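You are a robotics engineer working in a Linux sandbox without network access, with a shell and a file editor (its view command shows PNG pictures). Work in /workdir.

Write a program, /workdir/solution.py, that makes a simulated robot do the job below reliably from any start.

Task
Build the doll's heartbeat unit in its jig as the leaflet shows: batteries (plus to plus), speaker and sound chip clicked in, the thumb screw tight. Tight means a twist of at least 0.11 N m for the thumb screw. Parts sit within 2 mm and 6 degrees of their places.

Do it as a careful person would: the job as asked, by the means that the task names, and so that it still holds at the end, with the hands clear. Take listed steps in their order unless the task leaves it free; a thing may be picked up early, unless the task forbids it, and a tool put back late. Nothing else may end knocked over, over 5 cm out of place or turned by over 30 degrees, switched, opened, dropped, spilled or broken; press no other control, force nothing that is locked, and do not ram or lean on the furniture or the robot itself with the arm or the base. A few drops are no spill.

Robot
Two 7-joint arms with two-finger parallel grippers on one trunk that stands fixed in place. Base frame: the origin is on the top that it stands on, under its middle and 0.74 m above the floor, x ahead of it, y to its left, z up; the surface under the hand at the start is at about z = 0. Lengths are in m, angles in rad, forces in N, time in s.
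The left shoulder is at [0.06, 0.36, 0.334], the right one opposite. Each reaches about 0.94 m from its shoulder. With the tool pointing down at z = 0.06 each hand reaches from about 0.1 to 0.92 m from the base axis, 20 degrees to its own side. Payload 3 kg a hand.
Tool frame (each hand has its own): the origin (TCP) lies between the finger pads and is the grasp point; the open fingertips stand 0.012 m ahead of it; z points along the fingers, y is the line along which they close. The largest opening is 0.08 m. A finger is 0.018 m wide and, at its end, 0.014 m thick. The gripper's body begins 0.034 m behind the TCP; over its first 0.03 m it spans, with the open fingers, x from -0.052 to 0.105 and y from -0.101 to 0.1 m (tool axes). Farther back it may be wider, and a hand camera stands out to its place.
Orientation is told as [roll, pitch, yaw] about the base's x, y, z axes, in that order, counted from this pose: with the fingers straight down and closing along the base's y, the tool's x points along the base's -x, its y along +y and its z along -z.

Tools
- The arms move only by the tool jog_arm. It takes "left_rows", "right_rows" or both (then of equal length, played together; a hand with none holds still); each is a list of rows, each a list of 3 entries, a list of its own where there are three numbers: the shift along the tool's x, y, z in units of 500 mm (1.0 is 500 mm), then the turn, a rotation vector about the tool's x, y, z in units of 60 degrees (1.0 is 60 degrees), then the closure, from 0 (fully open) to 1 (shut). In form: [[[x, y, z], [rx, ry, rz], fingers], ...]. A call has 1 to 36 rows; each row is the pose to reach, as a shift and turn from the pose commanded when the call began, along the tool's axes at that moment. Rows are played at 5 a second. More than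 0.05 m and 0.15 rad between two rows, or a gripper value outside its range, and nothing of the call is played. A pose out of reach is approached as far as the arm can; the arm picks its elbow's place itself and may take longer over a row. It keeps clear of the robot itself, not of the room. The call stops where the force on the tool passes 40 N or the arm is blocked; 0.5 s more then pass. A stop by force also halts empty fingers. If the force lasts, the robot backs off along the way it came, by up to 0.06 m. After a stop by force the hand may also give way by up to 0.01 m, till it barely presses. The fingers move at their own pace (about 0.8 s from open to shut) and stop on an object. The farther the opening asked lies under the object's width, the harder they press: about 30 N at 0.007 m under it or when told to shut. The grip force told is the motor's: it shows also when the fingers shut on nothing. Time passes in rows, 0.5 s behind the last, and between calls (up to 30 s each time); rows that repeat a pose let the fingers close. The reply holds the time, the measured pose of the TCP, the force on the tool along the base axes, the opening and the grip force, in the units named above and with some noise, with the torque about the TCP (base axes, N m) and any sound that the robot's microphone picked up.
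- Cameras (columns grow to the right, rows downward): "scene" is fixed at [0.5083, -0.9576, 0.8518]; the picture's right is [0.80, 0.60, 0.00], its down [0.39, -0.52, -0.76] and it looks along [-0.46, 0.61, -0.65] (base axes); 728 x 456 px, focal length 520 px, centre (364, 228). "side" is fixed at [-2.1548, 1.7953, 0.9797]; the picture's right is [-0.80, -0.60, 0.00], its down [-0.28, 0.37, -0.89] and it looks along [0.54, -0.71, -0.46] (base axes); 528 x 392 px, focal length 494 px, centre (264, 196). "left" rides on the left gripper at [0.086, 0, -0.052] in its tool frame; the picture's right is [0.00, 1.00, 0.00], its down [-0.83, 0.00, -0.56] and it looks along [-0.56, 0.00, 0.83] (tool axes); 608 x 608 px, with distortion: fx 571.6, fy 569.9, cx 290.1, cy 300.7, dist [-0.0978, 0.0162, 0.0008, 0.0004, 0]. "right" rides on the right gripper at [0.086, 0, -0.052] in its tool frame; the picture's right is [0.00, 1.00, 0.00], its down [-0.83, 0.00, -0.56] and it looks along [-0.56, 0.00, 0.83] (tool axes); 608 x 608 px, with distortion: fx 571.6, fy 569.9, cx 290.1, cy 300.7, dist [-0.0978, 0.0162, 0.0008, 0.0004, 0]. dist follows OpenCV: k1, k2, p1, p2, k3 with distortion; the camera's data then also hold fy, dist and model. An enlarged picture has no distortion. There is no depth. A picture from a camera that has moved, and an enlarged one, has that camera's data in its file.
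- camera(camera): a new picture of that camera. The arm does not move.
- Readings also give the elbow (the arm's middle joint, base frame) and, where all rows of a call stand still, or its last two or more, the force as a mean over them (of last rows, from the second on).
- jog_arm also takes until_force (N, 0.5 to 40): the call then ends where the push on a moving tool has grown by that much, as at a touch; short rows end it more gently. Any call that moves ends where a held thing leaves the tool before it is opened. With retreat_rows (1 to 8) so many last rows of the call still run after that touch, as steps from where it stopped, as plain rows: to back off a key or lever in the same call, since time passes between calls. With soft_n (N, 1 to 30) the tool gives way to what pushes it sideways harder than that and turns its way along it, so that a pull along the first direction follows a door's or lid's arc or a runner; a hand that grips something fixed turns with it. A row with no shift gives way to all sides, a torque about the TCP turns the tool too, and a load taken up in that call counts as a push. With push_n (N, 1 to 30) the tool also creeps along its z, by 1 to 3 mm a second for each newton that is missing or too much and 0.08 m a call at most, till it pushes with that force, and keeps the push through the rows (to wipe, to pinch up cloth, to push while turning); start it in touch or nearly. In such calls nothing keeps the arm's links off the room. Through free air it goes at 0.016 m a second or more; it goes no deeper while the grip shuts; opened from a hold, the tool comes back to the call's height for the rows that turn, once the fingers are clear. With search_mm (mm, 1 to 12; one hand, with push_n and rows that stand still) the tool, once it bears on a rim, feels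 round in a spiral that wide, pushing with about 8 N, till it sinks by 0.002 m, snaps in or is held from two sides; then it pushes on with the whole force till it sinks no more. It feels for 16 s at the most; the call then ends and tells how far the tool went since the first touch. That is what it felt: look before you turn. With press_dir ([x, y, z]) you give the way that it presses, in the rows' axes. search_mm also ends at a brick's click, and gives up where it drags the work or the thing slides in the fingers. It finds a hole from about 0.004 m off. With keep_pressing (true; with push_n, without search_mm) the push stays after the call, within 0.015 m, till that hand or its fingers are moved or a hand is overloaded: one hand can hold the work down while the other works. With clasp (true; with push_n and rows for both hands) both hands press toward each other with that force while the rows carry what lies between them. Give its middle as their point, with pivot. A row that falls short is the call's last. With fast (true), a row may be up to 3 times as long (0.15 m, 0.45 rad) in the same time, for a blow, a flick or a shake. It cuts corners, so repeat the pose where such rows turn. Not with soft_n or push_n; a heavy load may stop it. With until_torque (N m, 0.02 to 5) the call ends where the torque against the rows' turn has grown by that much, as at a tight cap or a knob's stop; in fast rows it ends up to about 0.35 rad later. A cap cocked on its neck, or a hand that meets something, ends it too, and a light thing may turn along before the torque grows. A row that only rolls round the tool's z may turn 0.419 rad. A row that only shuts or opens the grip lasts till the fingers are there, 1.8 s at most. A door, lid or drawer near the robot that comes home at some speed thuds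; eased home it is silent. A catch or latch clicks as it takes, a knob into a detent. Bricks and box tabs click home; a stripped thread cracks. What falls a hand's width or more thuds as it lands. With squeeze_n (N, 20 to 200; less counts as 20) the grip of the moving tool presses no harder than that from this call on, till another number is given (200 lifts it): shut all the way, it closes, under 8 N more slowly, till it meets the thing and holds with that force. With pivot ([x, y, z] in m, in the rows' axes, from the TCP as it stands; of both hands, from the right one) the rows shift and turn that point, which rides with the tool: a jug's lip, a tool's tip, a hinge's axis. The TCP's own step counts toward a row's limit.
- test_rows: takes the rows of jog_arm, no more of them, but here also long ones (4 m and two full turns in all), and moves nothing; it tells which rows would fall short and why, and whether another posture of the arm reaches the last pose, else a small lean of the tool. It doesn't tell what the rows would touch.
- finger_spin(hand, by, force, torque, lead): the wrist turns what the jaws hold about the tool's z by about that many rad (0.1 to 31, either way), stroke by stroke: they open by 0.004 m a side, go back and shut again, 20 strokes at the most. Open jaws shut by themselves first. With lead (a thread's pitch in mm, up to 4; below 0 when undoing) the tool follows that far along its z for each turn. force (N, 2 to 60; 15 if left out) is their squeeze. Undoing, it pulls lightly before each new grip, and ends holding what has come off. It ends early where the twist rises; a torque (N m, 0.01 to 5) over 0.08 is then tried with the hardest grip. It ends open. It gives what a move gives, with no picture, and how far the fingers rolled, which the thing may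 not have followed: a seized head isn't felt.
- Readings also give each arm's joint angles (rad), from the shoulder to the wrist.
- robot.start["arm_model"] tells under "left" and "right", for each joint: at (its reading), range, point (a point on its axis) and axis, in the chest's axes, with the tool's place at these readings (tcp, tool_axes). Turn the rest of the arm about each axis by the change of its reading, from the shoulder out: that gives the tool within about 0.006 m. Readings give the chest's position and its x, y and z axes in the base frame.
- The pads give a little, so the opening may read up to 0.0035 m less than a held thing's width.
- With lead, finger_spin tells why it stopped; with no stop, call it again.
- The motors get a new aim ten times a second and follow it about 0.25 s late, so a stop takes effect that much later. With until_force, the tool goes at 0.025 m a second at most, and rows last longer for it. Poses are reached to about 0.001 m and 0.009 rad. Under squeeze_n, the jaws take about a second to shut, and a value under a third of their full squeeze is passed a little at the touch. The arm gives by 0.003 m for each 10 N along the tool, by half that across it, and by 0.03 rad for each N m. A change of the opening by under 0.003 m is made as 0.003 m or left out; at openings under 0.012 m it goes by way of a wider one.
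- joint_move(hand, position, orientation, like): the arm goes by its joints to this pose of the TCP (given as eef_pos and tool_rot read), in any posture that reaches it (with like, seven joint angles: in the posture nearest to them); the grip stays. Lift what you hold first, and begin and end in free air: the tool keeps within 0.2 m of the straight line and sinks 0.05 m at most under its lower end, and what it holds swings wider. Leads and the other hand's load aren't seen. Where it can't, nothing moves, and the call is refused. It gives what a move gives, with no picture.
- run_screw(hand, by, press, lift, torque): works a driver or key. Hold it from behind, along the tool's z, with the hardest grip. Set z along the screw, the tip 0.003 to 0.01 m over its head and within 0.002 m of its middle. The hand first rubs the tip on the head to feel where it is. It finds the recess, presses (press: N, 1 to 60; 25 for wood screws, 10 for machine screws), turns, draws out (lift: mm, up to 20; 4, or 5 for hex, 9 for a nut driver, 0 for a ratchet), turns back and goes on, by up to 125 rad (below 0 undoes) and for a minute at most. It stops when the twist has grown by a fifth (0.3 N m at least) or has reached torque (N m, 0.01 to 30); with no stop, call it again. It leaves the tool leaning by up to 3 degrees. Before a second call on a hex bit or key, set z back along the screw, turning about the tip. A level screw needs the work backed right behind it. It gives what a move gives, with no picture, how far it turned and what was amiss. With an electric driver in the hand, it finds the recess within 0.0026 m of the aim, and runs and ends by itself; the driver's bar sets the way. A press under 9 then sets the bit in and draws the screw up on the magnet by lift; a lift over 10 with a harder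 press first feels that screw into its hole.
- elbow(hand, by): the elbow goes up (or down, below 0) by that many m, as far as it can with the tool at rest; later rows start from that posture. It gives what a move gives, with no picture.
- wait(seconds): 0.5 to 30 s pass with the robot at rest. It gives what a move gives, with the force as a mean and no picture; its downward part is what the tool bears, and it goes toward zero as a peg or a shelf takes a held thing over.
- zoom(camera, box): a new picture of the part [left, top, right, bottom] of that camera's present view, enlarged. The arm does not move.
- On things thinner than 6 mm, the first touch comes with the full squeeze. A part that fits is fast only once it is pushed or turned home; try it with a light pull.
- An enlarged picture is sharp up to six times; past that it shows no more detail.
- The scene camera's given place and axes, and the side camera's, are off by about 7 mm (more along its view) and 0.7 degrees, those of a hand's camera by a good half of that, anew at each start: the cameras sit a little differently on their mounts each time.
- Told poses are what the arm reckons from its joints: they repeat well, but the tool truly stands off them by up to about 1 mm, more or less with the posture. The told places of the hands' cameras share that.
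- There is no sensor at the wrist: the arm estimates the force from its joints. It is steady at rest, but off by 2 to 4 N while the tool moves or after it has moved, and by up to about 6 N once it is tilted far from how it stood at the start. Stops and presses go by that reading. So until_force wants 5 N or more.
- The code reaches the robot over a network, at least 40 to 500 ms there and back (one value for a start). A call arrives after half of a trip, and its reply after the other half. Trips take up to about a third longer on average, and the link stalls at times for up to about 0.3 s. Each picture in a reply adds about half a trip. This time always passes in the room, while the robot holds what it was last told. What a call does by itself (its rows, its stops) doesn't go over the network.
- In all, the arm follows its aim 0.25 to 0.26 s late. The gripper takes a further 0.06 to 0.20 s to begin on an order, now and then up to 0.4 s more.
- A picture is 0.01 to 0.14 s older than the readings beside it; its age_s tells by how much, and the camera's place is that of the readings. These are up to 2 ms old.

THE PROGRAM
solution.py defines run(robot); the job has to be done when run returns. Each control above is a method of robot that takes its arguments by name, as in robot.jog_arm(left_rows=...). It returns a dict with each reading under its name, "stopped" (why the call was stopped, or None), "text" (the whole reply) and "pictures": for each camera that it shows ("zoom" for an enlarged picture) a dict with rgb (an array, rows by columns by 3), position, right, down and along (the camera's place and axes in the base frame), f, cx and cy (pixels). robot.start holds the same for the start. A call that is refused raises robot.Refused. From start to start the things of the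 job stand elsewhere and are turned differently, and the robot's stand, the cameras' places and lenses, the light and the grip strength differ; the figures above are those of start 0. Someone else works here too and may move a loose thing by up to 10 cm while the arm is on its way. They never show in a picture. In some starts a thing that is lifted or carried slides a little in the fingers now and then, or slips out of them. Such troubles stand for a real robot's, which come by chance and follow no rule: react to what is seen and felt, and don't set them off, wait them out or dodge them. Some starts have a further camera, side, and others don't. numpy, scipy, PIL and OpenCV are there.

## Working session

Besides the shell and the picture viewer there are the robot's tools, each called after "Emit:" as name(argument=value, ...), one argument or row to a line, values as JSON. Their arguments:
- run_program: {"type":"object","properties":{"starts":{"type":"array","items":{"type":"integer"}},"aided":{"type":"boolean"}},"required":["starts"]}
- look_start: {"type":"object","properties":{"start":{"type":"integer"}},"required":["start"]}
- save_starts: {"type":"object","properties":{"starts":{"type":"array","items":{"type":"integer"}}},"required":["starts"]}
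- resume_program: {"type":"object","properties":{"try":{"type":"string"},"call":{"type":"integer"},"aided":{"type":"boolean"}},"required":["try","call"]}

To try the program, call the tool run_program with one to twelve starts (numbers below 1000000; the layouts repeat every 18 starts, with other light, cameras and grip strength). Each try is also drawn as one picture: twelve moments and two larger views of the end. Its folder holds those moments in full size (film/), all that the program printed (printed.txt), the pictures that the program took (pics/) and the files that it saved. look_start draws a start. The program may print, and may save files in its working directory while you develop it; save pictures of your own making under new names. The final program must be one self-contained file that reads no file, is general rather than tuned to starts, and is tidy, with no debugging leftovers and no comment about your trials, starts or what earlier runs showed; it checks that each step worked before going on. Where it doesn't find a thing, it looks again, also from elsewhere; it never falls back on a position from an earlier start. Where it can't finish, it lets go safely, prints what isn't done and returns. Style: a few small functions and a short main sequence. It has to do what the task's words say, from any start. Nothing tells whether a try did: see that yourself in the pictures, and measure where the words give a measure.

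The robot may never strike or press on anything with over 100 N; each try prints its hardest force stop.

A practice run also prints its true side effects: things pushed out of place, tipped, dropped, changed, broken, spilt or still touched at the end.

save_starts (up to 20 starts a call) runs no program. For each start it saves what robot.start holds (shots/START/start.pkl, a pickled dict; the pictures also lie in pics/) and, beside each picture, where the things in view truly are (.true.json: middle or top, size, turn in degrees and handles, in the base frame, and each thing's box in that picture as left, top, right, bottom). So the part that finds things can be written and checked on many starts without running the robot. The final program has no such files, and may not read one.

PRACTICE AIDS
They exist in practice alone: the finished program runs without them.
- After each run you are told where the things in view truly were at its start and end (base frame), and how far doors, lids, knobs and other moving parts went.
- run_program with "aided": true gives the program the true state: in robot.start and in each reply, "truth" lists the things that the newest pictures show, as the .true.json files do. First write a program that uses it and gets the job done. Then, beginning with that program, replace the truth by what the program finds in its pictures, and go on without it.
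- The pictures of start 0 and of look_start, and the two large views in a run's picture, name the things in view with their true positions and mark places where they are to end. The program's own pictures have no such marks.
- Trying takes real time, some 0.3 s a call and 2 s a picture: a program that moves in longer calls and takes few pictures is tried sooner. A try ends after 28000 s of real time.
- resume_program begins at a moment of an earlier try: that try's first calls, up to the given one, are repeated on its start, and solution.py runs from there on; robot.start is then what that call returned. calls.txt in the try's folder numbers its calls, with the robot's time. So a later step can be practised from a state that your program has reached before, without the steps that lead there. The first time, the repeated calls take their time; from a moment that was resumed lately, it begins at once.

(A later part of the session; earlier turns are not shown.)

```bash
cd /workdir/src; cat p5_main.py; cat drop.py build; cat hook.py; cat ../dev/s ../dev/o ../dev/r
```

```text
# ---------------------------------------------------------------- the bench

class Bench:
    """The two hands, of which one at a time is over the work, and what is known of the work."""

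    def __init__(self, robot):
        self.right, self.left = self.hands = Hand(robot, 'right'), Hand(robot, 'left')
        self.hand, self.jig = self.left, None
        self.views, self.built = [], []

    def call(self, hand):
        """Brings a hand over the work, in a fresh posture; the other one makes room first."""
        self.hand.rise(HIGH)
        if self.hand is not hand:
            self.hand.swing(self.hand.rest)
        self.hand = hand
        hand.swing(pose(330, -80, HIGH, yaw=90 * hand.side) @ DOWN)

    def use(self, hand):
        if hand is not self.hand or hand.aim[2, 3] > 250:
            self.call(hand)

    def survey(self, x, z):
        """Takes a row of overlapping pictures from straight above."""
        self.call(self.right)
        self.right.grip(80)
        self.views = []
        for y in -120, 40, 160, -280, -440:
            self.right.swing(pose(x, y, z, roll=180, yaw=180) @ inv(self.right.mount))
            self.views.append(self.right.look())

    def clutter(self, points):
        """The share of these points over the bench where something stands, as far as the last pictures tell."""
        points = np.c_[points[:, :2], np.full(len(points), 3)]
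        free = np.any([view.bare(points) for view in self.views], axis=0)
        free |= ~np.any([view.sees(points) for view in self.views], axis=0)
        return np.mean(~free | (abs(apply(inv(self.jig), points)[:, :2]) < JIG.size[:2]).all(1))

    def crowding(self, tool, opening):
        """The clutter under the open fingers."""
        prints = [(x, side * (opening / 2 + y), 0) for x in (-10, 0, 10) for y in (1, 8, 15) for side in (1, -1)]
        return self.clutter(apply(tool, np.array(prints)))

    def effort(self, hand, tool, opening):
        return hand.strain(tool) + 300 * self.crowding(tool, opening) + 10 * (hand is not self.hand)

    def find(self, *ways):
        """Roughly where a part lies; takes new pictures, also from elsewhere, if the last ones do not show it.

        The far end of the bench comes last, as the leaflet there has pictures of the parts.
        """
        twins = [other.corners(self.jig @ other.in_jig()) for other in self.built if other.shape is ways[0].shape]
        for station, farthest in (None, 440), ((290, 460), 440), ((250, 400), 440), ((350, 420), 600):
            if station:
                self.survey(*station)
            views = [view.without(*twins) for view in self.views]
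            found, likeness = max((spot(views, way, farthest) for way in ways), key=lambda pair: pair[1])
            if likeness > 0.62:
                return found
        raise Trouble(f'the {ways[0].name} is nowhere to be seen')


def calibrate(bench, hand):
    """Finds how a camera sits on its hand, from its own fingers and the jig seen from all sides."""
    bench.call(hand)
    hand.opening, views = 44, [hand.picture()]
    for z, yaw in (100, 0), (100, 170), (100, 90), (170, 90):
        hand.travel(bench.jig @ pose(z=z, yaw=yaw * hand.side) @ DOWN)
        views.append(hand.picture())
    views, last, pads = views[1:], views[-1], fingers(hand.width)
    hand.mount = inv(search([last], pads, last.tool[None], np.array([5, 3, 4, 0, 0, 0]))[0]) @ last.camera
    jig = at_height(search(views[::-1], JIG.shape, bench.jig[None], np.array([6, 6, 1, 0, 0, 1]))[0], 0)
    sights = [(view, pads, lambda d: inv(hand.mount @ pose(*d[6:]))) for view in views]
    sights += [(view.without_fingers(), JIG.shape,
                lambda d, view=view: inv(view.camera @ pose(*d[6:])) @ jig @ pose(*d[:6])) for view in views]
    slack = np.array([3, 3, 0.7, 0.05, 0.05, 1, 2, 2, 2, 0.5, 0.5, 0.5])
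    values, share = fit_edges(sights, slack, (8, 6, 4, 3, 2, 2), np.zeros(12))
    hand.mount, bench.jig = hand.mount @ pose(*values[6:]), jig @ pose(*values[:6])
    return share > 0.7


def prepare(bench):
    bench.right.rise(HIGH)
    bench.jig = at_height(bench.find(JIG), 0)
    for hand in bench.hands:
        if not any(calibrate(bench, hand) for _ in range(3)):
            raise Trouble(f'the {hand.name} camera does not make out the jig')


# ---------------------------------------------------------------- picking up

def choose(bench, part, place):
    """Calls the hand that best reaches both a part and its seat; gives the way to hold the part."""
    seat = bench.jig @ part.in_jig()
    ways = [(hand, place @ pose(yaw=turn), part.grasp @ pose(yaw=flip) @ DOWN) for hand in bench.hands
            for turn in range(0, 360, part.symmetry or 15) for flip in ((0,) if part.passes else (0, 180))]

    def cost(way):
        hand, turned, grasp = way
        onward = 0 if part.passes else hand.strain(seat @ grasp) + 3 * norm(turn_between(turned, seat))
        return bench.effort(hand, turned @ grasp, part.width + 12) + onward

    hand, place, grasp = min(ways, key=cost)
    bench.use(hand)
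    return place, grasp


def locate(bench, part, disturbed):
    """Where a part is and, if it may have fallen, in which way it lies."""
    if not (disturbed and part in TOPPLED):
        return part, bench.find(part)
    ways = part, *TOPPLED[part]
    place, grasp = choose(bench, part, bench.find(*ways))
    return tell_lie(bench.hand.look_round(place @ grasp), ways, place)


def close_on(hand, part, place, grasp):
    """Goes the last of the way to a part, grips it and gives its pose in the hand."""
    hand.move(place @ grasp @ pose(z=-20))
    hand.probe(hand.aim @ pose(z=(inv(hand.aim) @ place @ grasp)[2, 3]), step=3)
    if (inv(hand.tool) @ place @ grasp)[2, 3] > 3:
        raise Trouble(f'the fingers do not get round the {part.name}')
    hand.grip(0)
    if abs(hand.width + 1.3 - part.width) > 2:
        hand.grip(part.width + 12)
        raise Trouble(f'the fingers missed the {part.name}')
    shift = numbers(inv(hand.tool) @ place @ grasp)
    hand.clicked = False
    return pose(shift[0], 0, shift[2]) @ inv(grasp)


def take(hand, part, place, grasp, disturbed):
    """Measures a part from two sides while closing in on it from above, and grips it."""
    hand.opening, place, tilt = part.width + 12, level(place), 3 if disturbed else 0.3
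    views = [hand.look_across(place @ grasp, (place @ grasp)[2, 3] + 85)]
    place = measure(views, part, place, [5, 5, 5, 0.3, 0.3, 5], 0.4)
    hand.travel(pose(z=24) @ place @ grasp, (place @ grasp)[2, 3] + 70)
    place = level(measure(views + [hand.look()], part, place, [1.5, 1.5, 1.5, tilt, tilt, 1.5]))
    return close_on(hand, part, place, grasp)


def pass_on(bench, part, held):
    """Hands a part to the other hand in mid-air; both lean inward, with their cameras apart."""
    giver, taker = bench.hand, bench.left if bench.hand is bench.right else bench.right
    lean = np.degrees(np.arccos(np.clip((held @ part.grasp @ DOWN)[2, 2], -1, 1))) / 2
    offer, receive = (pose(390, 0, 230, roll=lean * hand.side) @ pose(yaw=90 * hand.side) @ DOWN for hand in (giver, taker))
    giver.rise(160)
    giver.swing(offer)
    place = giver.tool @ held
    grasp = min((part.grasp @ pose(yaw=flip) @ DOWN for flip in (0, 180)),
                key=lambda grasp: norm(turn_between(place @ grasp, receive)))
    taker.opening, views = part.width + 12, []
    taker.swing(place @ grasp @ pose(z=-150))
    try:
        for offset in pose(0, 45, -70), pose(z=-24):
            taker.move(place @ grasp @ offset)
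            views.append(taker.look())
        place = measure(views, part, place, [1.5, 1.5, 1.5, 1.5, 0.2, 0.2], 0.3)
        held = close_on(taker, part, place, grasp)
        giver.grip(giver.width + 14)
        giver, taker = taker, giver
    finally:
        bench.hand = taker      # the empty hand
        taker.move(taker.aim @ pose(z=-100))
        bench.call(giver)
    return held


def snatch(bench, part, place):
    """Takes hold of a part any way that it comes, where it leans or has no room for the proper grip."""
    random, opening = np.random.default_rng(), 2 * part.size[0] + 13
    yaws = range(0, 360, 10) if part.size[1] < 20 else (heading(place) + 90, heading(place) - 90)
    centre = part.corners(place).mean(0)[:2]
    ways = [(hand, pose(*centre, 50 + part.size[2], yaw=yaw) @ pose(x=shift) @ DOWN, 4 * abs(shift))
            for hand in bench.hands for yaw in yaws for shift in (-6, -3, 0, 3, 6)]
    hand, tool, _ = min(ways, key=lambda way: bench.effort(*way[:2], opening) + way[2] + random.uniform(0, 15))
    bench.use(hand)
    hand.opening = opening
    hand.travel(tool, CLEAR)
    hand.lower(FINGERTIP + 1, step=3)
    hand.grip(0)


def set_aside(bench, part):
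    """Sets down what the hand still holds on a bare patch of the bench, and lets go."""
    hand, room = bench.hand, max(part.size[1] + 20, 60)
    if hand.holding:
        patch = np.array([(x, y, 0) for x, y in product(np.linspace(-room, room, 11), repeat=2) if np.hypot(x, y) <= room])
        spots = [pose(x, y, hand.aim[2, 3], yaw=90 * hand.side) @ DOWN for x in range(160, 341, 20) for y in range(-300, 251, 25)]
        free = min(spots, key=lambda spot: 2000 * bench.clutter(patch + spot[:3, 3]) + norm(spot[:3, 3] - hand.aim[:3, 3]) / 20
                   + sum(max(340 - norm(spot[:2, 3] - other.shoulder), 0) for other in bench.hands))
        hand.travel(at_height(free, CLEAR), CLEAR)
        hand.lower(FINGERTIP, step=3)
    hand.let_go()


# ---------------------------------------------------------------- building in

def measure_seat(bench, part, grasp):
    """Where a part has to go, from what can be seen of its host."""
    covers = [other.corners(bench.jig @ other.in_jig()) for other in bench.built
              if other.in_jig()[2, 3] > part.host.in_jig()[2, 3]]
    views = [view.without(*covers) for view in bench.hand.look_round(bench.jig @ part.in_jig() @ grasp)]
    return measure(views, part.host, bench.jig @ part.host.in_jig(), [1, 1, 0.5, 0.1, 0.1, 1]) @ part.seat


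def check_hold(hand, part, held):
    """The part's pose in the hand, after what it may have slid."""
    view = hand.look()
    seen = measure([view], part, view.tool @ held @ pose(z=-2), [0.1, 0.1, 3, 0.3, 0.3, 0.3], 0.4)
    return pose(z=(inv(view.tool) @ seen - held)[2, 3]) @ held


def put(hand, part, held, seat):
    """Carries a part over and lowers it into its seat, feeling for the way in if it stays on the rim."""
    held = min((held @ pose(yaw=turn) for turn in range(0, 360, part.symmetry or 180)),
               key=lambda turned: round(hand.strain(seat @ inv(turned)) / 10))
    for dx, dy in (0, 0), (0, 0), (0.7, 0), (-0.7, 0), (0, 0.7), (0, -0.7):
        over = at_height(pose(dx, dy) @ seat, 50) @ inv(held)
        hand.travel(over, over[2, 3])
        held = check_hold(hand, part, held)
        hand.move(pose(z=-4) @ over)
        home = (seat @ inv(held))[2, 3]
        hand.lower(home - 1.5, step=1.5)
        if not hand.holding:
            raise Trouble(f'the {part.name} slipped out')
        if part is CASE:        # its post gives too little hold to feel with
            return
        if part.entered < hand.tool[2, 3] - home < 8:
            hand.feel()
        if hand.tool[2, 3] - home < part.entered:
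            return
    raise Trouble(f'the {part.name} does not go into its seat')


def press(hand, part, seat):
    """Pushes a part home with the shut fingertips, a little harder each time, until it clicks."""
    top = seat[2, 3] + part.size[2] + FINGERTIP
    hand.grip(0)
    hand.move(pose(*seat[:2, 3], top + 15, yaw=heading(hand.aim)) @ DOWN)
    for force in 12, 20, 28, 34:
        hand.lower(top - 20, force, 1)
        if hand.clicked:
            return hand.rise(CLEAR)
    raise Trouble(f'the {part.name} does not click in')


def tighten(hand):
    if not any(hand.spin(15, 0.15) for _ in range(4)):
        raise Trouble('the thumb screw does not get tight')
    hand.spin(3, 0.18)


def check_home(hand, part, seat):
    views = hand.look_round(seat @ pose(yaw=90 * hand.side) @ DOWN)
    off = numbers(inv(seat) @ measure(views, part, seat, [1.5, 1.5, 2, 2, 2, 2], 0.4))
    if norm(off[:2]) > 2.5 or off[2] > 1.4 or norm(off[3:]) > 4:
        raise Trouble(f'the {part.name} is not home')


def fetch(bench, part, place, grasp, disturbed):
    """Gets a part upright into a hand; gives its pose there."""
    try:
        if part.passes and bench.crowding(place @ grasp, part.width + 12) > 0.05:
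            raise Trouble(f'there is no room round the {part.name}')
        held = take(bench.hand, part, place, grasp, disturbed)
    except Trouble:
        if disturbed and norm((place - bench.jig @ part.in_jig())[:2, 3]) > max(part.size[1] - 15, 3):
            bench.hand.let_go()
            snatch(bench, part, place)
        raise
    if part.passes:
        held = held @ part.lie
        for way in part.passes:
            held = pass_on(bench, way, held)
    return held


def build_in(bench, part):
    seat = bench.jig @ part.in_jig()
    for attempt in range(10):
        try:
            way, place = locate(bench, part, attempt > 0)
            distance = norm((place - seat)[:2, 3])
            way = CASE_BY_SIDES if part is CASE and distance < 80 else way
            place, grasp = choose(bench, way, place)
            if distance > 80 and not way.passes or not attempt:
                seat = measure_seat(bench, part, grasp)
            held = fetch(bench, way, place, grasp, attempt > 0)
            bench.views = [view.without(way.corners(place)) for view in bench.views]
            if way is not SCREW or distance > 3:        # a screw that is in its hole stays there
                put(bench.hand, part if way.passes else way, held, seat)
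            if part is SCREW:
                tighten(bench.hand)
            bench.hand.let_go()
            if part.clicks:
                press(bench.hand, part, seat)
            else:
                check_home(bench.hand, part, seat)
            bench.built.append(part)
            return
        except Trouble:
            set_aside(bench, part)
            bench.views = []
    raise Trouble(f'the {part.name} would not go in')


def run(robot):
    bench = Bench(robot)
    parts = [CASE, *BATTERIES, BOARD, CHIP, SPEAKER, LID, SCREW]
    try:
        prepare(bench)
        for part in parts:
            build_in(bench, part)
    except (Trouble, robot.Refused) as trouble:
        print(f'Stopped, as {trouble}. Not built in:', ', '.join(p.name for p in parts if p not in bench.built))
    bench.hand.rise(200)

# ---- dev: lets go of parts on purpose to practise the rescue
import random
RNG = random.Random()
DROPS = {'sound chip': 1, 'speaker': 1, 'thumb screw': 1}
_put = put
def put(hand, part, held, seat):
    if DROPS.get(part.name, 0) > 0:
        DROPS[part.name] -= 1
        d = (seat - hand.aim)[:2, 3]; d = d / norm(d) * RNG.uniform(0, 35)
        hand.move(pose(*d, RNG.uniform(25, 40)) @ hand.aim @ pose(pitch=RNG.uniform(-8, 8), roll=RNG.uniform(-3, 3)))
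        hand.grip(hand.width + 8); log('DROPPED', part.name)
        hand.move(pose(*hand.aim[:3, 3], yaw=heading(hand.aim)) @ DOWN)
        raise Trouble('dropped')
    return _put(hand, part, held, seat)
#!/bin/bash
cd /workdir/src; cat p1_head.py p2_shapes.py p3_view.py p4_hand.py p5_main.py $@ > ../solution.py; python -m py_compile ../solution.py && wc -l ../solution.py


# ================= DEV HOOK
import pickle, time, traceback
np.set_printoptions(precision=1, suppress=True, linewidth=250)
OUT = open('out.txt', 'w'); NOW = dict(t=0, n=0, truth=None, depth=0); PICS = []; DUMP = []
def log(*a): print('%4.0f %3d' % (NOW['t'], NOW['n']), *a, file=OUT, flush=True)
def short(x):
    if isinstance(x, np.ndarray) and x.shape == (4, 4):
        return str(numbers(x @ DOWN if x[2, 2] < 0 else x)).replace('  ', ' ').replace('  ', ' ')
    if isinstance(x, (Part, Hand)): return x.name
    if isinstance(x, (View, Bench)): return ''
    if isinstance(x, (tuple, list)): return ' '.join(short(y) for y in x)
    if isinstance(x, float): return '%.1f' % x
    return str(x)
class Spy:
    def __init__(self, robot): self.r = robot; self.start = robot.start; self.Refused = robot.Refused
    def __getattr__(self, name):
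        def f(**k):
            try: r = getattr(self.r, name)(**k)
            except self.Refused as e: log('REFUSED', name, e, k, NOW.get('J')); raise
            NOW['t'] = r.get('time', NOW['t']); NOW['n'] += 1
            if r.get('truth'): NOW['truth'] = r['truth']
            t = r.get('text', '')
            if 'left_joint angles' in r: NOW['J'] = r['left_joint angles'], r['right_joint angles']
            if 'heard' in t: log('   HEARD', t[t.index('heard'):][:60].split('\n')[0])
            st = r.get('stopped')
            if st and 'line' not in st and 'sank' not in st and 'rose to' not in st: log('   STOP', name, st[:150])
            if 'short' in t or 'reach' in t: log('   SHORT', [x for x in t.split('\n') if 'short' in x or 'reach' in x], r.get('left_joint angles'), r.get('right_joint angles'))
            if name == 'camera': NOW['pic'] = r['pictures'][k['camera']]
            return r
        return f
def tr(part):
    key = part.name.split()[-1]
    return ' '.join('(%.0f %.0f %.0f-%.0f y%.0f t%.0f)' % (t['centre'][0] * 1e3, t['centre'][1] * 1e3, t['foot_top_z'][0] * 1e3, t['foot_top_z'][1] * 1e3, wrap(t['yaw'] + 90), t['tilt'])
                    for t in NOW['truth'] or [] if key in t['name'])
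def spy(owner, name, show):
    f = getattr(owner, name) if owner else globals()[name]
    def g(*a, **k):
        try: r = f(*a, **k)
        except Trouble as e:
            if not getattr(e, 'told', 0): log('TROUBLE in', name, e, *[tr(x) for x in a if isinstance(x, Part)]); e.told = 1
            raise
        s = show(r, *a, **k)
        if s: log(name, s)
        return r
    setattr(owner, name, g) if owner else globals().__setitem__(name, g)
_view = View.__init__
def view_init(self, picture, hand):
    _view(self, picture, hand); self.n = NOW['n']
    DUMP.append(dict(n=self.n, hand=hand.name, tool=hand.tool.copy(), mount=hand.mount.copy(), w=hand.width, grey=hand.grey, truth=NOW['truth']))
View.__init__ = view_init
def lk(views, part, T): return ' '.join('%.2f' % v.shows(part.shape, T) for v in views)
def m_show(r, views, part, guess, *a, **k):
    DUMP.append(dict(measure=wname(part), views=[v.n for v in views], guess=guess, found=r, args=a))
    return '%s %s d%s L %s %s' % (wname(part), short(r), short(inv(guess) @ r), lk(views, part, r), tr(part))
spy(None, 'measure', m_show)
spy(Bench, 'find', lambda r, b, part, *a: '%s %s %s' % (part.name, short(r), tr(part)))
spy(None, 'calibrate', lambda r, b, h: '%s %s %s' % (h.name, r, short(b.jig)))
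spy(None, 'choose', lambda r, b, part, *a: '---- %s %s' % (part.name, short(r)))
spy(None, 'close_on', lambda r, h, part, place, grasp, *a: 'w %.1f %s' % (h.width, short(r @ grasp)))
spy(None, 'check_hold', lambda r, h, part, held: 'slid %.1f w %.1f' % ((r - held)[2, 3], h.width))
spy(Hand, 'probe', lambda r, h, g, *a, **k: '%.1f %s at %s %s e%s' % ((inv(h.tool) @ g)[2, 3], a, short(h.tool), 'touch' * bool(h.stopped), (h.tool - h.aim)[:2, 3]))
spy(Hand, 'spin', lambda r, h, *a: '%s %s %s' % (r, a, short(h.tool)))
spy(Hand, 'move', lambda r, h, *g: 'off ' + str((h.tool - g[-1])[:3, 3]) if norm((g[-1] - h.tool)[:3, 3]) > 1.5 else '')
spy(None, 'spot', lambda r, v, part, f: '%s %.2f %s' % (wname(part), r[1], '' if r[0] is None else r[0][:3, 3]) if v else '')
spy(Hand, 'feel', lambda r, h: short(h.tool) + h.stopped[28:60])
def wname(w): return w.name + ('' if w.lie is None else '@%.0f' % abs(numbers(w.lie)[3]))
spy(None, 'tell_lie', lambda r, v, ways, p: (DUMP.append(dict(measure=wname(r[0]), views=[x.n for x in v], guess=p, found=r[1], lie=1)), '%s %s L %s %s' % (wname(r[0]), short(r[1]), lk(v, *r), tr(r[0])))[1])
spy(None, 'snatch', lambda r, b, p, pl: '%s w %.1f %s' % (b.hand.name, b.hand.width, short(b.hand.tool)))
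spy(None, 'pass_on', lambda r, b, p, h: '%s %s' % (b.hand.name, short(r @ p.grasp @ DOWN)))
for _n in ('put', 'tighten', 'prepare', 'check_home', 'press', 'set_aside', 'fetch'): spy(None, _n, lambda *a, **k: '')
spy(None, 'build_in', lambda r, b, part: 'DONE ' + part.name)
_run = run
def run(robot):
    try: _run(Spy(robot))
    except Exception: log(traceback.format_exc()); raise
    finally:
        log('END cpu %.0f' % time.process_time()); pickle.dump(DUMP, open('dump.pkl', 'wb'))
#!/bin/bash
# summary of a batch
cd /workdir/runs; b=${1:-$(ls -d * | tail -1 | cut -c1-3)}
for d in ${b}_*; do echo "== $d: done $(grep -c 'DONE' $d/out.txt) feel $(grep -c ' feel ' $d/out.txt) $(tail -1 $d/out.txt)"; egrep 'TROUBLE|STOP|SHORT|REFUSED|Error' $d/out.txt | sed 's/; the commanded.*//; s/jog_arm stopped in//; s/TROUBLE in //' | cut -c1-${2:-150} | head -${3:-10}; done
#!/bin/bash
cd /workdir/runs; d=${1:-$(ls -d * | tail -1)}; echo $d; cut -c1-${2:-330} $d/out.txt
#!/bin/bash
# rescue-related lines of a run
cd /workdir/runs; sed -n '/DROPPED\|left the tool/,$p' $1/out.txt | egrep "${2:-DROPPED|tell_lie|TROUBLE|STOP|REFUSED|SHORT|pass_on|close_on|DONE|Error}" | sed 's/; the commanded.*//; s/TROUBLE in //' | cut -c1-${3:-150}
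```

Emit:
run_program(
  starts=[13,14,10,0],
  aided=true,
)

```text
start 13: the program crashed; ended at 666 s after 298 calls; force stops 0; side effects: none; picture: runs/027_start13/film.png
truly, at the start (base frame, m): heartbeat case middle [0.387, 0.136, 0.014], turned -59.0 degrees; circuit board middle [0.344, -0.222, 0.018], turned -88.0 degrees; heartbeat lid middle [0.222, 0.161, 0.014], turned -124.0 degrees; battery middle [0.318, -0.305, 0.013], turned -90.0 degrees; battery middle [0.362, -0.305, 0.013], turned -90.0 degrees; speaker middle [0.22, -0.199, 0.007], turned -74.0 degrees; sound chip middle [0.2, -0.004, 0.019], turned -90.0 degrees; thumb screw middle [0.2, -0.037, 0.015], turned -90.0 degrees; leaflet middle [0.569, -0.18, 0.133], turned -94.0 degrees; hollow doll leg middle [0.309, 0.312, 0.016], turned -90.0 degrees; hollow doll head middle [0.31, 0.395, 0.031], turned -90.0 degrees
truly, at the end (base frame, m): 
Stopped, as the speaker would not go in. Not built in: speaker, lid, thumb screw
Traceback (most recent call last):
  File "solution.py", line 1043, in run
    try: _run(Spy(robot))
         ~~~~^^^^^^^^^^^^
  File "solution.py", line 967, in run
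    bench.hand.rise(200)
    ~~~~~~~~~~~~~~~^^^^^
  File "solution.py", line 616, in rise
    self.move(at_height(self.aim, max(z, self.aim[2, 3])))
    ~~~~~~~~~^^^^^^^^^^^^^^^^^^^^^^^^^^^^^^^^^^^^^^^^^^^^^
  File "solution.py", line 1007, in g
    try: r = f(*a, **k)
             ~^^^^^^^^^
  File "solution.py", line 576, in move
    raise Trouble(f'the {self.name} arm did not get through')
<run_path>.Trouble: the left arm did not get through

start 14: the program ran to its end; ended at 1507 s after 619 calls; force stops 0; side effects: none; picture: runs/027_start14/film.png
truly, at the start (base frame, m): heartbeat case middle [0.338, 0.171, 0.014], turned -84.0 degrees; circuit board middle [0.34, -0.22, 0.018], turned -90.0 degrees; heartbeat lid middle [0.146, 0.136, 0.014], turned -109.0 degrees; battery middle [0.318, -0.305, 0.013], turned -90.0 degrees; battery middle [0.362, -0.305, 0.013], turned -90.0 degrees; speaker middle [0.19, -0.145, 0.007], turned -52.0 degrees; sound chip middle [0.2, -0.004, 0.019], turned -90.0 degrees; thumb screw middle [0.2, -0.037, 0.015], turned -90.0 degrees; leaflet middle [0.546, 0.04, 0.133], turned -81.0 degrees; hollow doll leg middle [0.309, 0.312, 0.016], turned -90.0 degrees; hollow doll head middle [0.31, 0.395, 0.031], turned -90.0 degrees
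truly, at the end (base frame, m): heartbeat case middle [0.29, -0.06, 0.022], turned -90.0 degrees; circuit board middle [0.29, -0.095, 0.022], turned -91.0 degrees; heartbeat lid middle [0.29, -0.06, 0.026], turned -90.0 degrees; battery middle [0.278, -0.027, 0.019], turned -90.0 degrees; battery middle [0.303, -0.027, 0.019], turned -90.0 degrees; speaker middle [0.292, -0.086, 0.028], turned 135.0 degrees; thumb screw middle [0.231, -0.034, 0.01], turned 9.0 degrees; hollow doll leg middle [0.309, 0.312, 0.016], turned -90.0 degrees; hollow doll head middle [0.31, 0.395, 0.031], turned -90.0 degrees; leaflet middle [0.546, 0.04, 0.133], turned -81.0 degrees; leaflet middle [0.569, 0.66, 0.133], turned -90.0 degrees
Stopped, as the thumb screw would not go in. Not built in: thumb screw

start 10: the program ran to its end; ended at 1214 s after 431 calls; force stops 1, the hardest at 40 N; side effects: none; picture: runs/027_start10/film.png
truly, at the start (base frame, m): heartbeat case middle [0.343, 0.144, 0.014], turned -116.0 degrees; circuit board middle [0.34, -0.22, 0.018], turned -90.0 degrees; heartbeat lid middle [0.16, 0.133, 0.014], turned -95.0 degrees; battery middle [0.318, -0.305, 0.013], turned -90.0 degrees; battery middle [0.362, -0.305, 0.013], turned -90.0 degrees; speaker middle [0.189, -0.144, 0.007], turned -63.0 degrees; sound chip middle [0.2, -0.004, 0.019], turned -90.0 degrees; thumb screw middle [0.2, -0.037, 0.015], turned -90.0 degrees; leaflet middle [0.554, 0.079, 0.133], turned -92.0 degrees; hollow doll leg middle [0.309, 0.312, 0.016], turned -90.0 degrees; hollow doll head middle [0.31, 0.395, 0.031], turned -90.0 degrees
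truly, at the end (base frame, m): heartbeat case middle [0.29, -0.06, 0.022], turned -90.0 degrees; circuit board middle [0.29, -0.094, 0.022], turned -89.0 degrees; heartbeat lid middle [0.29, -0.06, 0.026], turned -90.0 degrees; thumb screw middle [0.29, -0.06, 0.042], turned 55.0 degrees; leaflet middle [0.554, 0.079, 0.133], turned -92.0 degrees; hollow doll leg middle [0.309, 0.312, 0.016], turned -90.0 degrees

start 0: the program ran to its end; ended at 1644 s after 677 calls; force stops 0; side effects: hb screw on the floor; picture: runs/027_start0/film.png
truly, at the start (base frame, m): heartbeat case middle [0.322, 0.143, 0.014], turned -84.0 degrees; circuit board middle [0.33, -0.216, 0.018], turned -89.0 degrees; heartbeat lid middle [0.123, 0.014, 0.014], turned -109.0 degrees; battery middle [0.318, -0.305, 0.013], turned -90.0 degrees; battery middle [0.362, -0.305, 0.013], turned -90.0 degrees; speaker middle [0.187, -0.175, 0.007], turned -63.0 degrees; sound chip middle [0.2, -0.004, 0.019], turned -90.0 degrees; thumb screw middle [0.2, -0.037, 0.015], turned -90.0 degrees; leaflet middle [0.559, -0.155, 0.133], turned -91.0 degrees; hollow doll leg middle [0.309, 0.312, 0.016], turned -90.0 degrees
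truly, at the end (base frame, m): heartbeat case middle [0.29, -0.06, 0.022], turned -90.0 degrees; heartbeat lid middle [0.29, -0.061, 0.026], turned -91.0 degrees; thumb screw middle [-0.173, -0.39, -0.73], turned -122.0 degrees; hollow doll leg middle [0.309, 0.312, 0.016], turned -90.0 degrees; hollow doll head middle [0.31, 0.395, 0.031], turned -90.0 degrees; yellow weight middle [0.228, 0.54, 0.016], turned -90.0 degrees; leaflet middle [0.569, 0.66, 0.133], turned -90.0 degrees; yellow plug middle [0.172, 0.526, 0.01], turned -90.0 degrees; hollow doll arm middle [0.31, 0.915, 0.016], turned -90.0 degrees
Stopped, as the thumb screw would not go in. Not built in: thumb screw
```

```bash
cd /workdir; for s in 13 14; do echo == $s; dev/r 027_start$s | head -60; done
```

```text
== 13
 314 136 DROPPED sound chip
 365 159 tell_lie sound chip@90 [226.5 -36.2 0.9 1.4 -1.2 90.1] L 0.85 0.82 (226 -36 0-12 y92 t90)
 381 164 fetch there is no room round the sound chip (226 -36 0-12 y-114 t90)
 432 187 tell_lie sound chip@90 [ 299.7 97. -0.1 2. -1.7 -177.8] L 0.91 0.95 (299 98 0-12 y-179 t90)
 459 197 close_on w 16.8 [0.1 0. 0.3 0. 0. 0. ]
 477 207 close_on w 21.0 [ 0.2 0. -0.2 0. 0. 0. ]
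 488 212 pass_on right [ 0.2 0. -0.2 0. -0. 180. ]
 521 224 build_in DONE sound chip
 559 238 close_on w 20.4 [ 0. 0. -0.4 0. 0. 0. ]
 562 240 DROPPED speaker
 628 261    SHORT ['left hand out of reach, approached as far as the arm can: row 13 (row 13: the arm would meet the other arm; short by 0.005 m and 0
 629 262    SHORT ['left hand out of reach, approached as far as the arm can: row 1 (row 1: the arm would meet the other arm; short by 0.006 m and 0.0
 629 262 move the left arm did not get through
 632 265    SHORT ['left hand out of reach, approached as far as the arm can: row 1 (row 1: the arm would meet the other arm; short by 0.032 m and 0.0
 633 266    SHORT ['left hand out of reach, approached as far as the arm can: row 1 (row 1: the arm would meet the other arm; short by 0.033 m and 0.0
 633 266 move the left arm did not get through
 636 269    SHORT ['left hand out of reach, approached as far as the arm can: row 1 (row 1: the arm would meet the other arm; short by 0.033 m and 0.0
 637 270    SHORT ['left hand out of reach, approached as far as the arm can: row 1 (row 1: the arm would meet the other arm; short by 0.033 m and 0.0
 637 270 move the left arm did not get through
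 640 273    SHORT ['left hand out of reach, approached as far as the arm can: row 1 (row 1: the arm would meet the other arm; short by 0.033 m and 0.0
 641 274    SHORT ['left hand out of reach, approached as far as the arm can: row 1 (row 1: the arm would meet the other arm; short by 0.033 m and 0.0
 641 274 move the left arm did not get through
 644 277    SHORT ['left hand out of reach, approached as far as the arm can: row 1 (row 1: the arm would meet the other arm; short by 0.033 m and 0.0
 645 278    SHORT ['left hand out of reach, approached as far as the arm can: row 1 (row 1: the arm would meet the other arm; short by 0.033 m and 0.0
 645 278 move the left arm did not get through
 648 281    SHORT ['left hand out of reach, approached as far as the arm can: row 1 (row 1: the arm would meet the other arm; short by 0.033 m and 0.0
 649 282    SHORT ['left hand out of reach, approached as far as the arm can: row 1 (row 1: the arm would meet the other arm; short by 0.033 m and 0.0
 649 282 move the left arm did not get through
 652 285    SHORT ['left hand out of reach, approached as far as the arm can: row 1 (row 1: the arm would meet the other arm; short by 0.033 m and 0.0
 653 286    SHORT ['left hand out of reach, approached as far as the arm can: row 1 (row 1: the arm would meet the other arm; short by 0.033 m and 0.0
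 653 286 move the left arm did not get through
 656 289    SHORT ['left hand out of reach, approached as far as the arm can: row 1 (row 1: the arm would meet the other arm; short by 0.033 m and 0.0
 657 290    SHORT ['left hand out of reach, approached as far as the arm can: row 1 (row 1: the arm would meet the other arm; short by 0.033 m and 0.0
 657 290 move the left arm did not get through
 660 293    SHORT ['left hand out of reach, approached as far as the arm can: row 1 (row 1: the arm would meet the other arm; short by 0.033 m and 0.0
 662 294    SHORT ['left hand out of reach, approached as far as the arm can: row 1 (row 1: the arm would meet the other arm; short by 0.033 m and 0.0
 662 294 move the left arm did not get through
 664 296 build_in the speaker would not go in (223 -195 24-41 y17 t7)
 665 297    SHORT ['left hand out of reach, approached as far as the arm can: row 1 (row 1: the arm would meet the other arm; short by 0.032 m and 0.0
 666 298    SHORT ['left hand out of reach, approached as far as the arm can: row 1 (row 1: the arm would meet the other arm; short by 0.032 m and 0.0
 666 298 move the left arm did not get through
== 14
 375 166 DROPPED sound chip
 423 189 tell_lie sound chip@90 [232.5 16.8 -0.1 3.4 -0. 2. ] L 0.78 0.84 (233 16 0-12 y-176 t90)
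 436 194 fetch there is no room round the sound chip (233 17 0-12 y179 t90)
 487 217 tell_lie sound chip@90 [279.3 100.5 -0.1 0.8 -1. 91.6] L 0.83 0.83 (280 101 0-12 y-90 t90)
 502 224 close_on w 16.8 [0.3 0. 0.6 0. 0. 0. ]
 520 234 close_on w 21.2 [-0.2 0. -0.1 0. 0. 0. ]
 530 239 pass_on left [ -0.2 0. -0.1 0. -0. 180. ]
 556 250 build_in DONE sound chip
 582 261 close_on w 20.4 [ 0.3 0. -0.1 0. 0. 0. ]
 585 263 DROPPED speaker
 654 287 tell_lie speaker@90 [ 196.8 -149.7 0.2 -0.7 -0. 178.1] L 0.73 0.80 (196 -150 -4-27 y88 t90)
 664 291 measure the speaker is not where it should be (196 -150 -4-27 y88 t90)
 679 299 REFUSED joint_move it found no way there; nothing moved {'hand': 'left', 'position': [np.float64(0.3), np.float64(0.68), np.float64(0.37)], '
 742 320 tell_lie speaker@90 [ 196.7 -149.7 0.5 0.4 -0. -0.8] L 0.79 0.93 (196 -150 -4-27 y88 t90)
 758 327 close_on w 20.4 [ 0. 0. -0. 0. 0. 0.]
 776 337 close_on w 20.4 [-0. 0. 0.7 0. 0. 0. ]
 786 342 pass_on right [ -0. 0. 0.7 0. -0. 180. ]
 830 355 build_in DONE speaker
 855 366 close_on w 58.4 [ 0.4 0. -0.2 0. 0. 0. ]
 878 376 build_in DONE lid
 904 387 close_on w 18.8 [0.2 0. 0.1 0. 0. 0. ]
 907 389 DROPPED thumb screw
 971 412 REFUSED joint_move it found no way there; nothing moved {'hand': 'right', 'position': [np.float64(0.25514641922162695), np.float64(0.20272505
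 973 413    SHORT ['right hand out of reach, approached as far as the arm can: row 5 (row 5: the arm would meet the other arm; short by 0.023 m and 0.
 974 414    SHORT ['right hand out of reach, approached as far as the arm can: row 1 (row 1: the arm would meet the other arm; short by 0.022 m and 0.
 974 414 move the right arm did not get through
1037 436 REFUSED joint_move it found no way there; nothing moved {'hand': 'right', 'position': [np.float64(0.25514641922162695), np.float64(0.20272505
1039 437    SHORT ['right hand out of reach, approached as far as the arm can: row 5 (row 5: the arm would meet the other arm; short by 0.021 m and 0.
1040 438    SHORT ['right hand out of reach, approached as far as the arm can: row 1 (row 1: the arm would meet the other arm; short by 0.022 m and 0.
1040 438 move the right arm did not get through
1103 460 REFUSED joint_move it found no way there; nothing moved {'hand': 'right', 'position': [np.float64(0.25514641922162695), np.float64(0.20272505
1106 461    SHORT ['right hand out of reach, approached as far as the arm can: row 5 (row 5: the arm would meet the other arm; short by 0.021 m and 0.
1106 462    SHORT ['right hand out of reach, approached as far as the arm can: row 1 (row 1: the arm would meet the other arm; short by 0.022 m and 0.
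1106 462 move the right arm did not get through
1169 484 REFUSED joint_move it found no way there; nothing moved {'hand': 'right', 'position': [np.float64(0.25514641922162695), np.float64(0.20272505
1172 485    SHORT ['right hand out of reach, approached as far as the arm can: row 5 (row 5: the arm would meet the other arm; short by 0.02 m and 0.0
1172 486    SHORT ['right hand out of reach, approached as far as the arm can: row 1 (row 1: the arm would meet the other arm; short by 0.021 m and 0.
1172 486 move the right arm did not get through
1235 508 REFUSED joint_move it found no way there; nothing moved {'hand': 'right', 'position': [np.float64(0.25514641922162695), np.float64(0.20272505
1238 509    SHORT ['right hand out of reach, approached as far as the arm can: row 5 (row 5: the arm would meet the other arm; short by 0.021 m and 0.
1239 510    SHORT ['right hand out of reach, approached as far as the arm can: row 1 (row 1: the arm would meet the other arm; short by 0.022 m and 0.
1239 510 move the right arm did not get through
1301 532 REFUSED joint_move it found no way there; nothing moved {'hand': 'right', 'position': [np.float64(0.25514641922162695), np.float64(0.20272505
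1304 533    SHORT ['right hand out of reach, approached as far as the arm can: row 5 (row 5: the arm would meet the other arm; short by 0.021 m and 0.
1305 534    SHORT ['right hand out of reach, approached as far as the arm can: row 1 (row 1: the arm would meet the other arm; short by 0.021 m and 0.
1305 534 move the right arm did not get through
1368 556 REFUSED joint_move it found no way there; nothing moved {'hand': 'right', 'position': [np.float64(0.25514641922162695), np.float64(0.20272505
1370 557    SHORT ['right hand out of reach, approached as far as the arm can: row 5 (row 5: the arm would meet the other arm; short by 0.021 m and 0.
1371 558    SHORT ['right hand out of reach, approached as far as the arm can: row 1 (row 1: the arm would meet the other arm; short by 0.021 m and 0.
1371 558 move the right arm did not get through
1434 580 REFUSED joint_move it found no way there; nothing moved {'hand': 'right', 'position': [np.float64(0.25514641922162695), np.float64(0.20272505
1436 581    SHORT ['right hand out of reach, approached as far as the arm can: row 5 (row 5: the arm would meet the other arm; short by 0.021 m and 0.
1437 582    SHORT ['right hand out of reach, approached as far as the arm can: row 1 (row 1: the arm would meet the other arm; short by 0.021 m and 0.
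1437 582 move the right arm did not get through
1500 604 REFUSED joint_move it found no way there; nothing moved {'hand': 'right', 'position': [np.float64(0.25514641922162695), np.float64(0.20272505
1502 605    SHORT ['right hand out of reach, approached as far as the arm can: row 5 (row 5: the arm would meet the other arm; short by 0.021 m and 0.
1504 606    SHORT ['right hand out of reach, approached as far as the arm can: row 1 (row 1: the arm would meet the other arm; short by 0.022 m and 0.
1504 606 move the right arm did not get through
1506 608 build_in the thumb screw would not go in (231 -34 -3-22 y99 t90)
```

```bash
cd /workdir; cat > dev/r <<'E'
#!/bin/bash
# rescue-related lines of a run (repeats folded)
cd /workdir/runs; sed -n '/DROPPED\|left the tool/,$p' $1/out.txt | egrep "${2:-DROPPED|tell_lie|TROUBLE|STOP|REFUSED|SHORT|pass_on|DONE|Error|snatch}" | sed 's/; the commanded.*//; s/TROUBLE in //; s/np.float64//g' | awk '{k=substr($0,10,45); if (c[k]++<2) print}' | cut -c1-${3:-140}
E
sed -n '/ 562 240/,/ 629 262/p' runs/027_start13/out.txt | cut -c1-420; echo; sed -n '/ 907 389/,/ 973 413/p' runs/027_start14/out.txt | cut -c1-520; grep -m1 'REFUSED' runs/027_start14/out.txt | sed 's/np.float64//g'| cut -c1-600; for s in 10 0; do echo == $s; dev/r 027_start$s; done
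```

```text
 562 240 DROPPED speaker
 593 257 spot speaker 0.64 [ 300.3 -328.1   -5. ]
 593 257 spot speaker@90 0.62 [ 253.5 -114.9    0.3]
 593 257 spot speaker@180 0.93 [ 217.6 -254.4    2. ]
 593 257 find speaker [ 217.6 -254.4 2.  0.  0.  0. ] (223 -195 24-41 y17 t7)
 624 260 choose ---- speaker [ 217.6 -254.4 2.  0.  0.  0. ] [ 0. 0. 16. 0. -0. -90.]
 628 261    SHORT ['left hand out of reach, approached as far as the arm can: row 13 (row 13: the arm would meet the other arm; short by 0.005 m and 0.017 rad)'] [1.089, 0.579, 0.237, 1.887, -0.199, 0.705, -1.679] [-0.949, -0.482, 0.017, 2.457, 0.014, 1.166, -0.419]
 629 262    SHORT ['left hand out of reach, approached as far as the arm can: row 1 (row 1: the arm would meet the other arm; short by 0.006 m and 0.017 rad)'] [1.089, 0.578, 0.237, 1.89, -0.197, 0.702, -1.677] [-0.949, -0.482, 0.017, 2.457, 0.014, 1.166, -0.419]

 907 389 DROPPED thumb screw
 931 405 spot thumb screw 0.57 [229.1 -31.8  -2.8]
 931 405 spot thumb screw@90 0.57 [229.1 -30.1  -2.2]
 931 405 spot thumb screw@180 0.33 [ 407.1 -467.4   -3.6]
 931 405 spot thumb screw@50 0.57 [229.1 -30.4  -1.9]
 971 412 REFUSED joint_move it found no way there; nothing moved {'hand': 'right', 'position': [np.float64(0.25514641922162695), np.float64(0.20272505068089702), np.float64(0.29900795555550735)], 'orientation': [-0.00010086032025613534, 0.5925470724135118, 1.574699121399459], 'like': [np.float64(1.2369856409348645), 0, 0, 2.3, 0, 0.9, np.float64(-0.3377698085008667)]} ([-0.93, -0.485, 0.002, 2.461, 0.002, 1.161, -0.403], [1.778, 0.22, -0.581, 1.885, -0.098, 1.621, -0.377])
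 973 413    SHORT ['right hand out of reach, approached as far as the arm can: row 5 (row 5: the arm would meet the other arm; short by 0.023 m and 0.0 rad)'] [-0.93, -0.485, 0.002, 2.461, 0.002, 1.161, -0.405] [1.674, 0.539, -0.506, 1.44, 0.026, 1.775, -0.417]
 679 299 REFUSED joint_move it found no way there; nothing moved {'hand': 'left', 'position': [(0.3), (0.68), (0.37)], 'orientation': [5.551115123125783e-17, -2.220446049250313e-16, 0.5235987755982987], 'like': [(-0.9272952180016122), 0, 0, 2.3, 0, 0.9, (-0.40369644240331337)]} ([1.047, -0.087, 0.251, 2.068, 0.024, 1.161, -1.677], [-0.951, -0.483, 0.019, 2.457, 0.012, 1.166, -0.412])
== 10
 439 174 DROPPED sound chip
 491 197 tell_lie sound chip [210. -18.4 11.5 1.1 -1.8 -2. ] L 0.94 0.91 (210 -19 12-27 y-2 t0)
 545 220 build_in DONE sound chip
 587 236 DROPPED speaker
 657 260 tell_lie speaker [ 205.1 -163.  0.3 -0.1 -0.8 -0. ] L 0.94 0.95 (205 -163 0-14 y28 t0)
 708 282 build_in DONE speaker
 772 306 build_in DONE lid
 804 319 DROPPED thumb screw
 871 342 REFUSED joint_move it found no way there; nothing moved {'hand': 'right', 'position': [(0.2493095170101389), (0.20559847091973682),
 874 343    SHORT ['right hand out of reach, approached as far as the arm can: row 5 (row 5: the arm would meet the other arm; short by 0.02
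 875 344    SHORT ['right hand out of reach, approached as far as the arm can: row 1 (row 1: the arm would meet the other arm; short by 0.02
 875 344 move the right arm did not get through
 943 365 tell_lie thumb screw@90 [199.2 -76.5 -0. 0.9 0. 130.4] L 0.73 0.70 (202 -74 -3-22 y-139 t90)
 957 370 snatch right w 19.6 [199.3 -76.3 13.2 0.1 -0.2 70. ]
 957 370 fetch there is no room round the thumb screw (203 -74 -3-22 y-139 t90)
1035 393 tell_lie thumb screw@90 [281.5 100.9 -0.8 -0.3 0. 153.9] L 0.61 0.73 (283 104 -3-22 y-119 t90)
1082 415 pass_on left [ 0.3 0. 0.4 0. -0. 180. ]
1211 428 build_in DONE thumb screw
== 0
 368 165 DROPPED sound chip
 414 188 tell_lie sound chip@90 [231.7 40. 0.4 0.9 -0.9 38.1] L 0.91 0.79 (232 39 0-12 y37 t90)
 426 193 snatch right w 22.6 [231.8 40.5 13.6 0. -0.2 110. ]
 426 193 fetch there is no room round the sound chip (233 39 0-12 y49 t90)
 477 216 tell_lie sound chip@90 [280.8 100.3 0.7 1.9 0.4 15.2] L 0.90 0.82 (281 99 0-12 y16 t90)
 517 238    STOP joint_move stopped (left hand): the held thing left the tool
 517 238 pass_on the left arm did not get through (402 67 1-24 y-144 t69)
 563 260 tell_lie sound chip@90 [414.4 75.4 0.5 2.2 0.6 -19.4] L 0.89 0.84 (414 74 0-12 y161 t90)
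 606 282 pass_on left [ 0.3 0. -0. 0. -0. 180. ]
 631 293 build_in DONE sound chip
 659 306 DROPPED speaker
 728 330 tell_lie speaker [ 195.9 -192. -0.3 -0. -2.7 -0.1] L 0.95 0.78 (196 -192 0-14 y26 t0)
 775 352 build_in DONE speaker
 840 374 build_in DONE lid
 868 387 DROPPED thumb screw
 944 411 tell_lie thumb screw@50 [153.7 -73.4 1.4 3.8 0. -22.3] L 0.62 0.69 (151 -76 -8-22 y148 t50)
 979 429 close_on the fingers missed the thumb screw (390 -15 219-248 y23 t115)
1069 457 tell_lie thumb screw@50 [339.1 95.1 0.3 -0. -0.1 4.8] L 0.75 0.83 (339 92 -8-22 y161 t50)
1089 464 measure the thumb screw is not where it should be (339 92 -8-22 y161 t50)
1101 469 snatch left w 20.0 [339.8 94.8 13.1 -0. -0.2 -60.2]
1177 493 tell_lie thumb screw@180 [341. 172.3 4. 6.5 -0.1 -0. ] L 0.56 0.52 (338 173 -8-22 y131 t50)
1188 497 measure the thumb screw is not where it should be (338 173 -8-22 y131 t50)
1199 502 snatch right w 19.6 [341. 171.2 13.7 0. -0.2 99.9]
1270 525 tell_lie thumb screw@50 [339.3 103.6 1.4 -0.9 -0. -35.8] L 0.73 0.71 (338 102 -8-22 y121 t50)
1311 547    STOP joint_move stopped (left hand): the held thing left the tool
1311 547 pass_on the left arm did not get through (439 -290 -5-26 y115 t75)
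1377 570 REFUSED joint_move it found no way there; nothing moved {'hand': 'right', 'position': [(0.24948454959388694), (0.20176558740027642)
1379 571    SHORT ['right hand out of reach, approached as far as the arm can: row 5 (row 5: the arm would meet the other arm; short by 0.02
1380 572    SHORT ['right hand out of reach, approached as far as the arm can: row 1 (row 1: the arm would meet the other arm; short by 0.02
1380 572 move the right arm did not get through
1442 594 REFUSED joint_move it found no way there; nothing moved {'hand': 'right', 'position': [(0.24948454959388694), (0.20176558740027642)
1445 596 move the right arm did not get through
1643 671 build_in the thumb screw would not go in (-173 -390 -743--718 y-32 t90)
```

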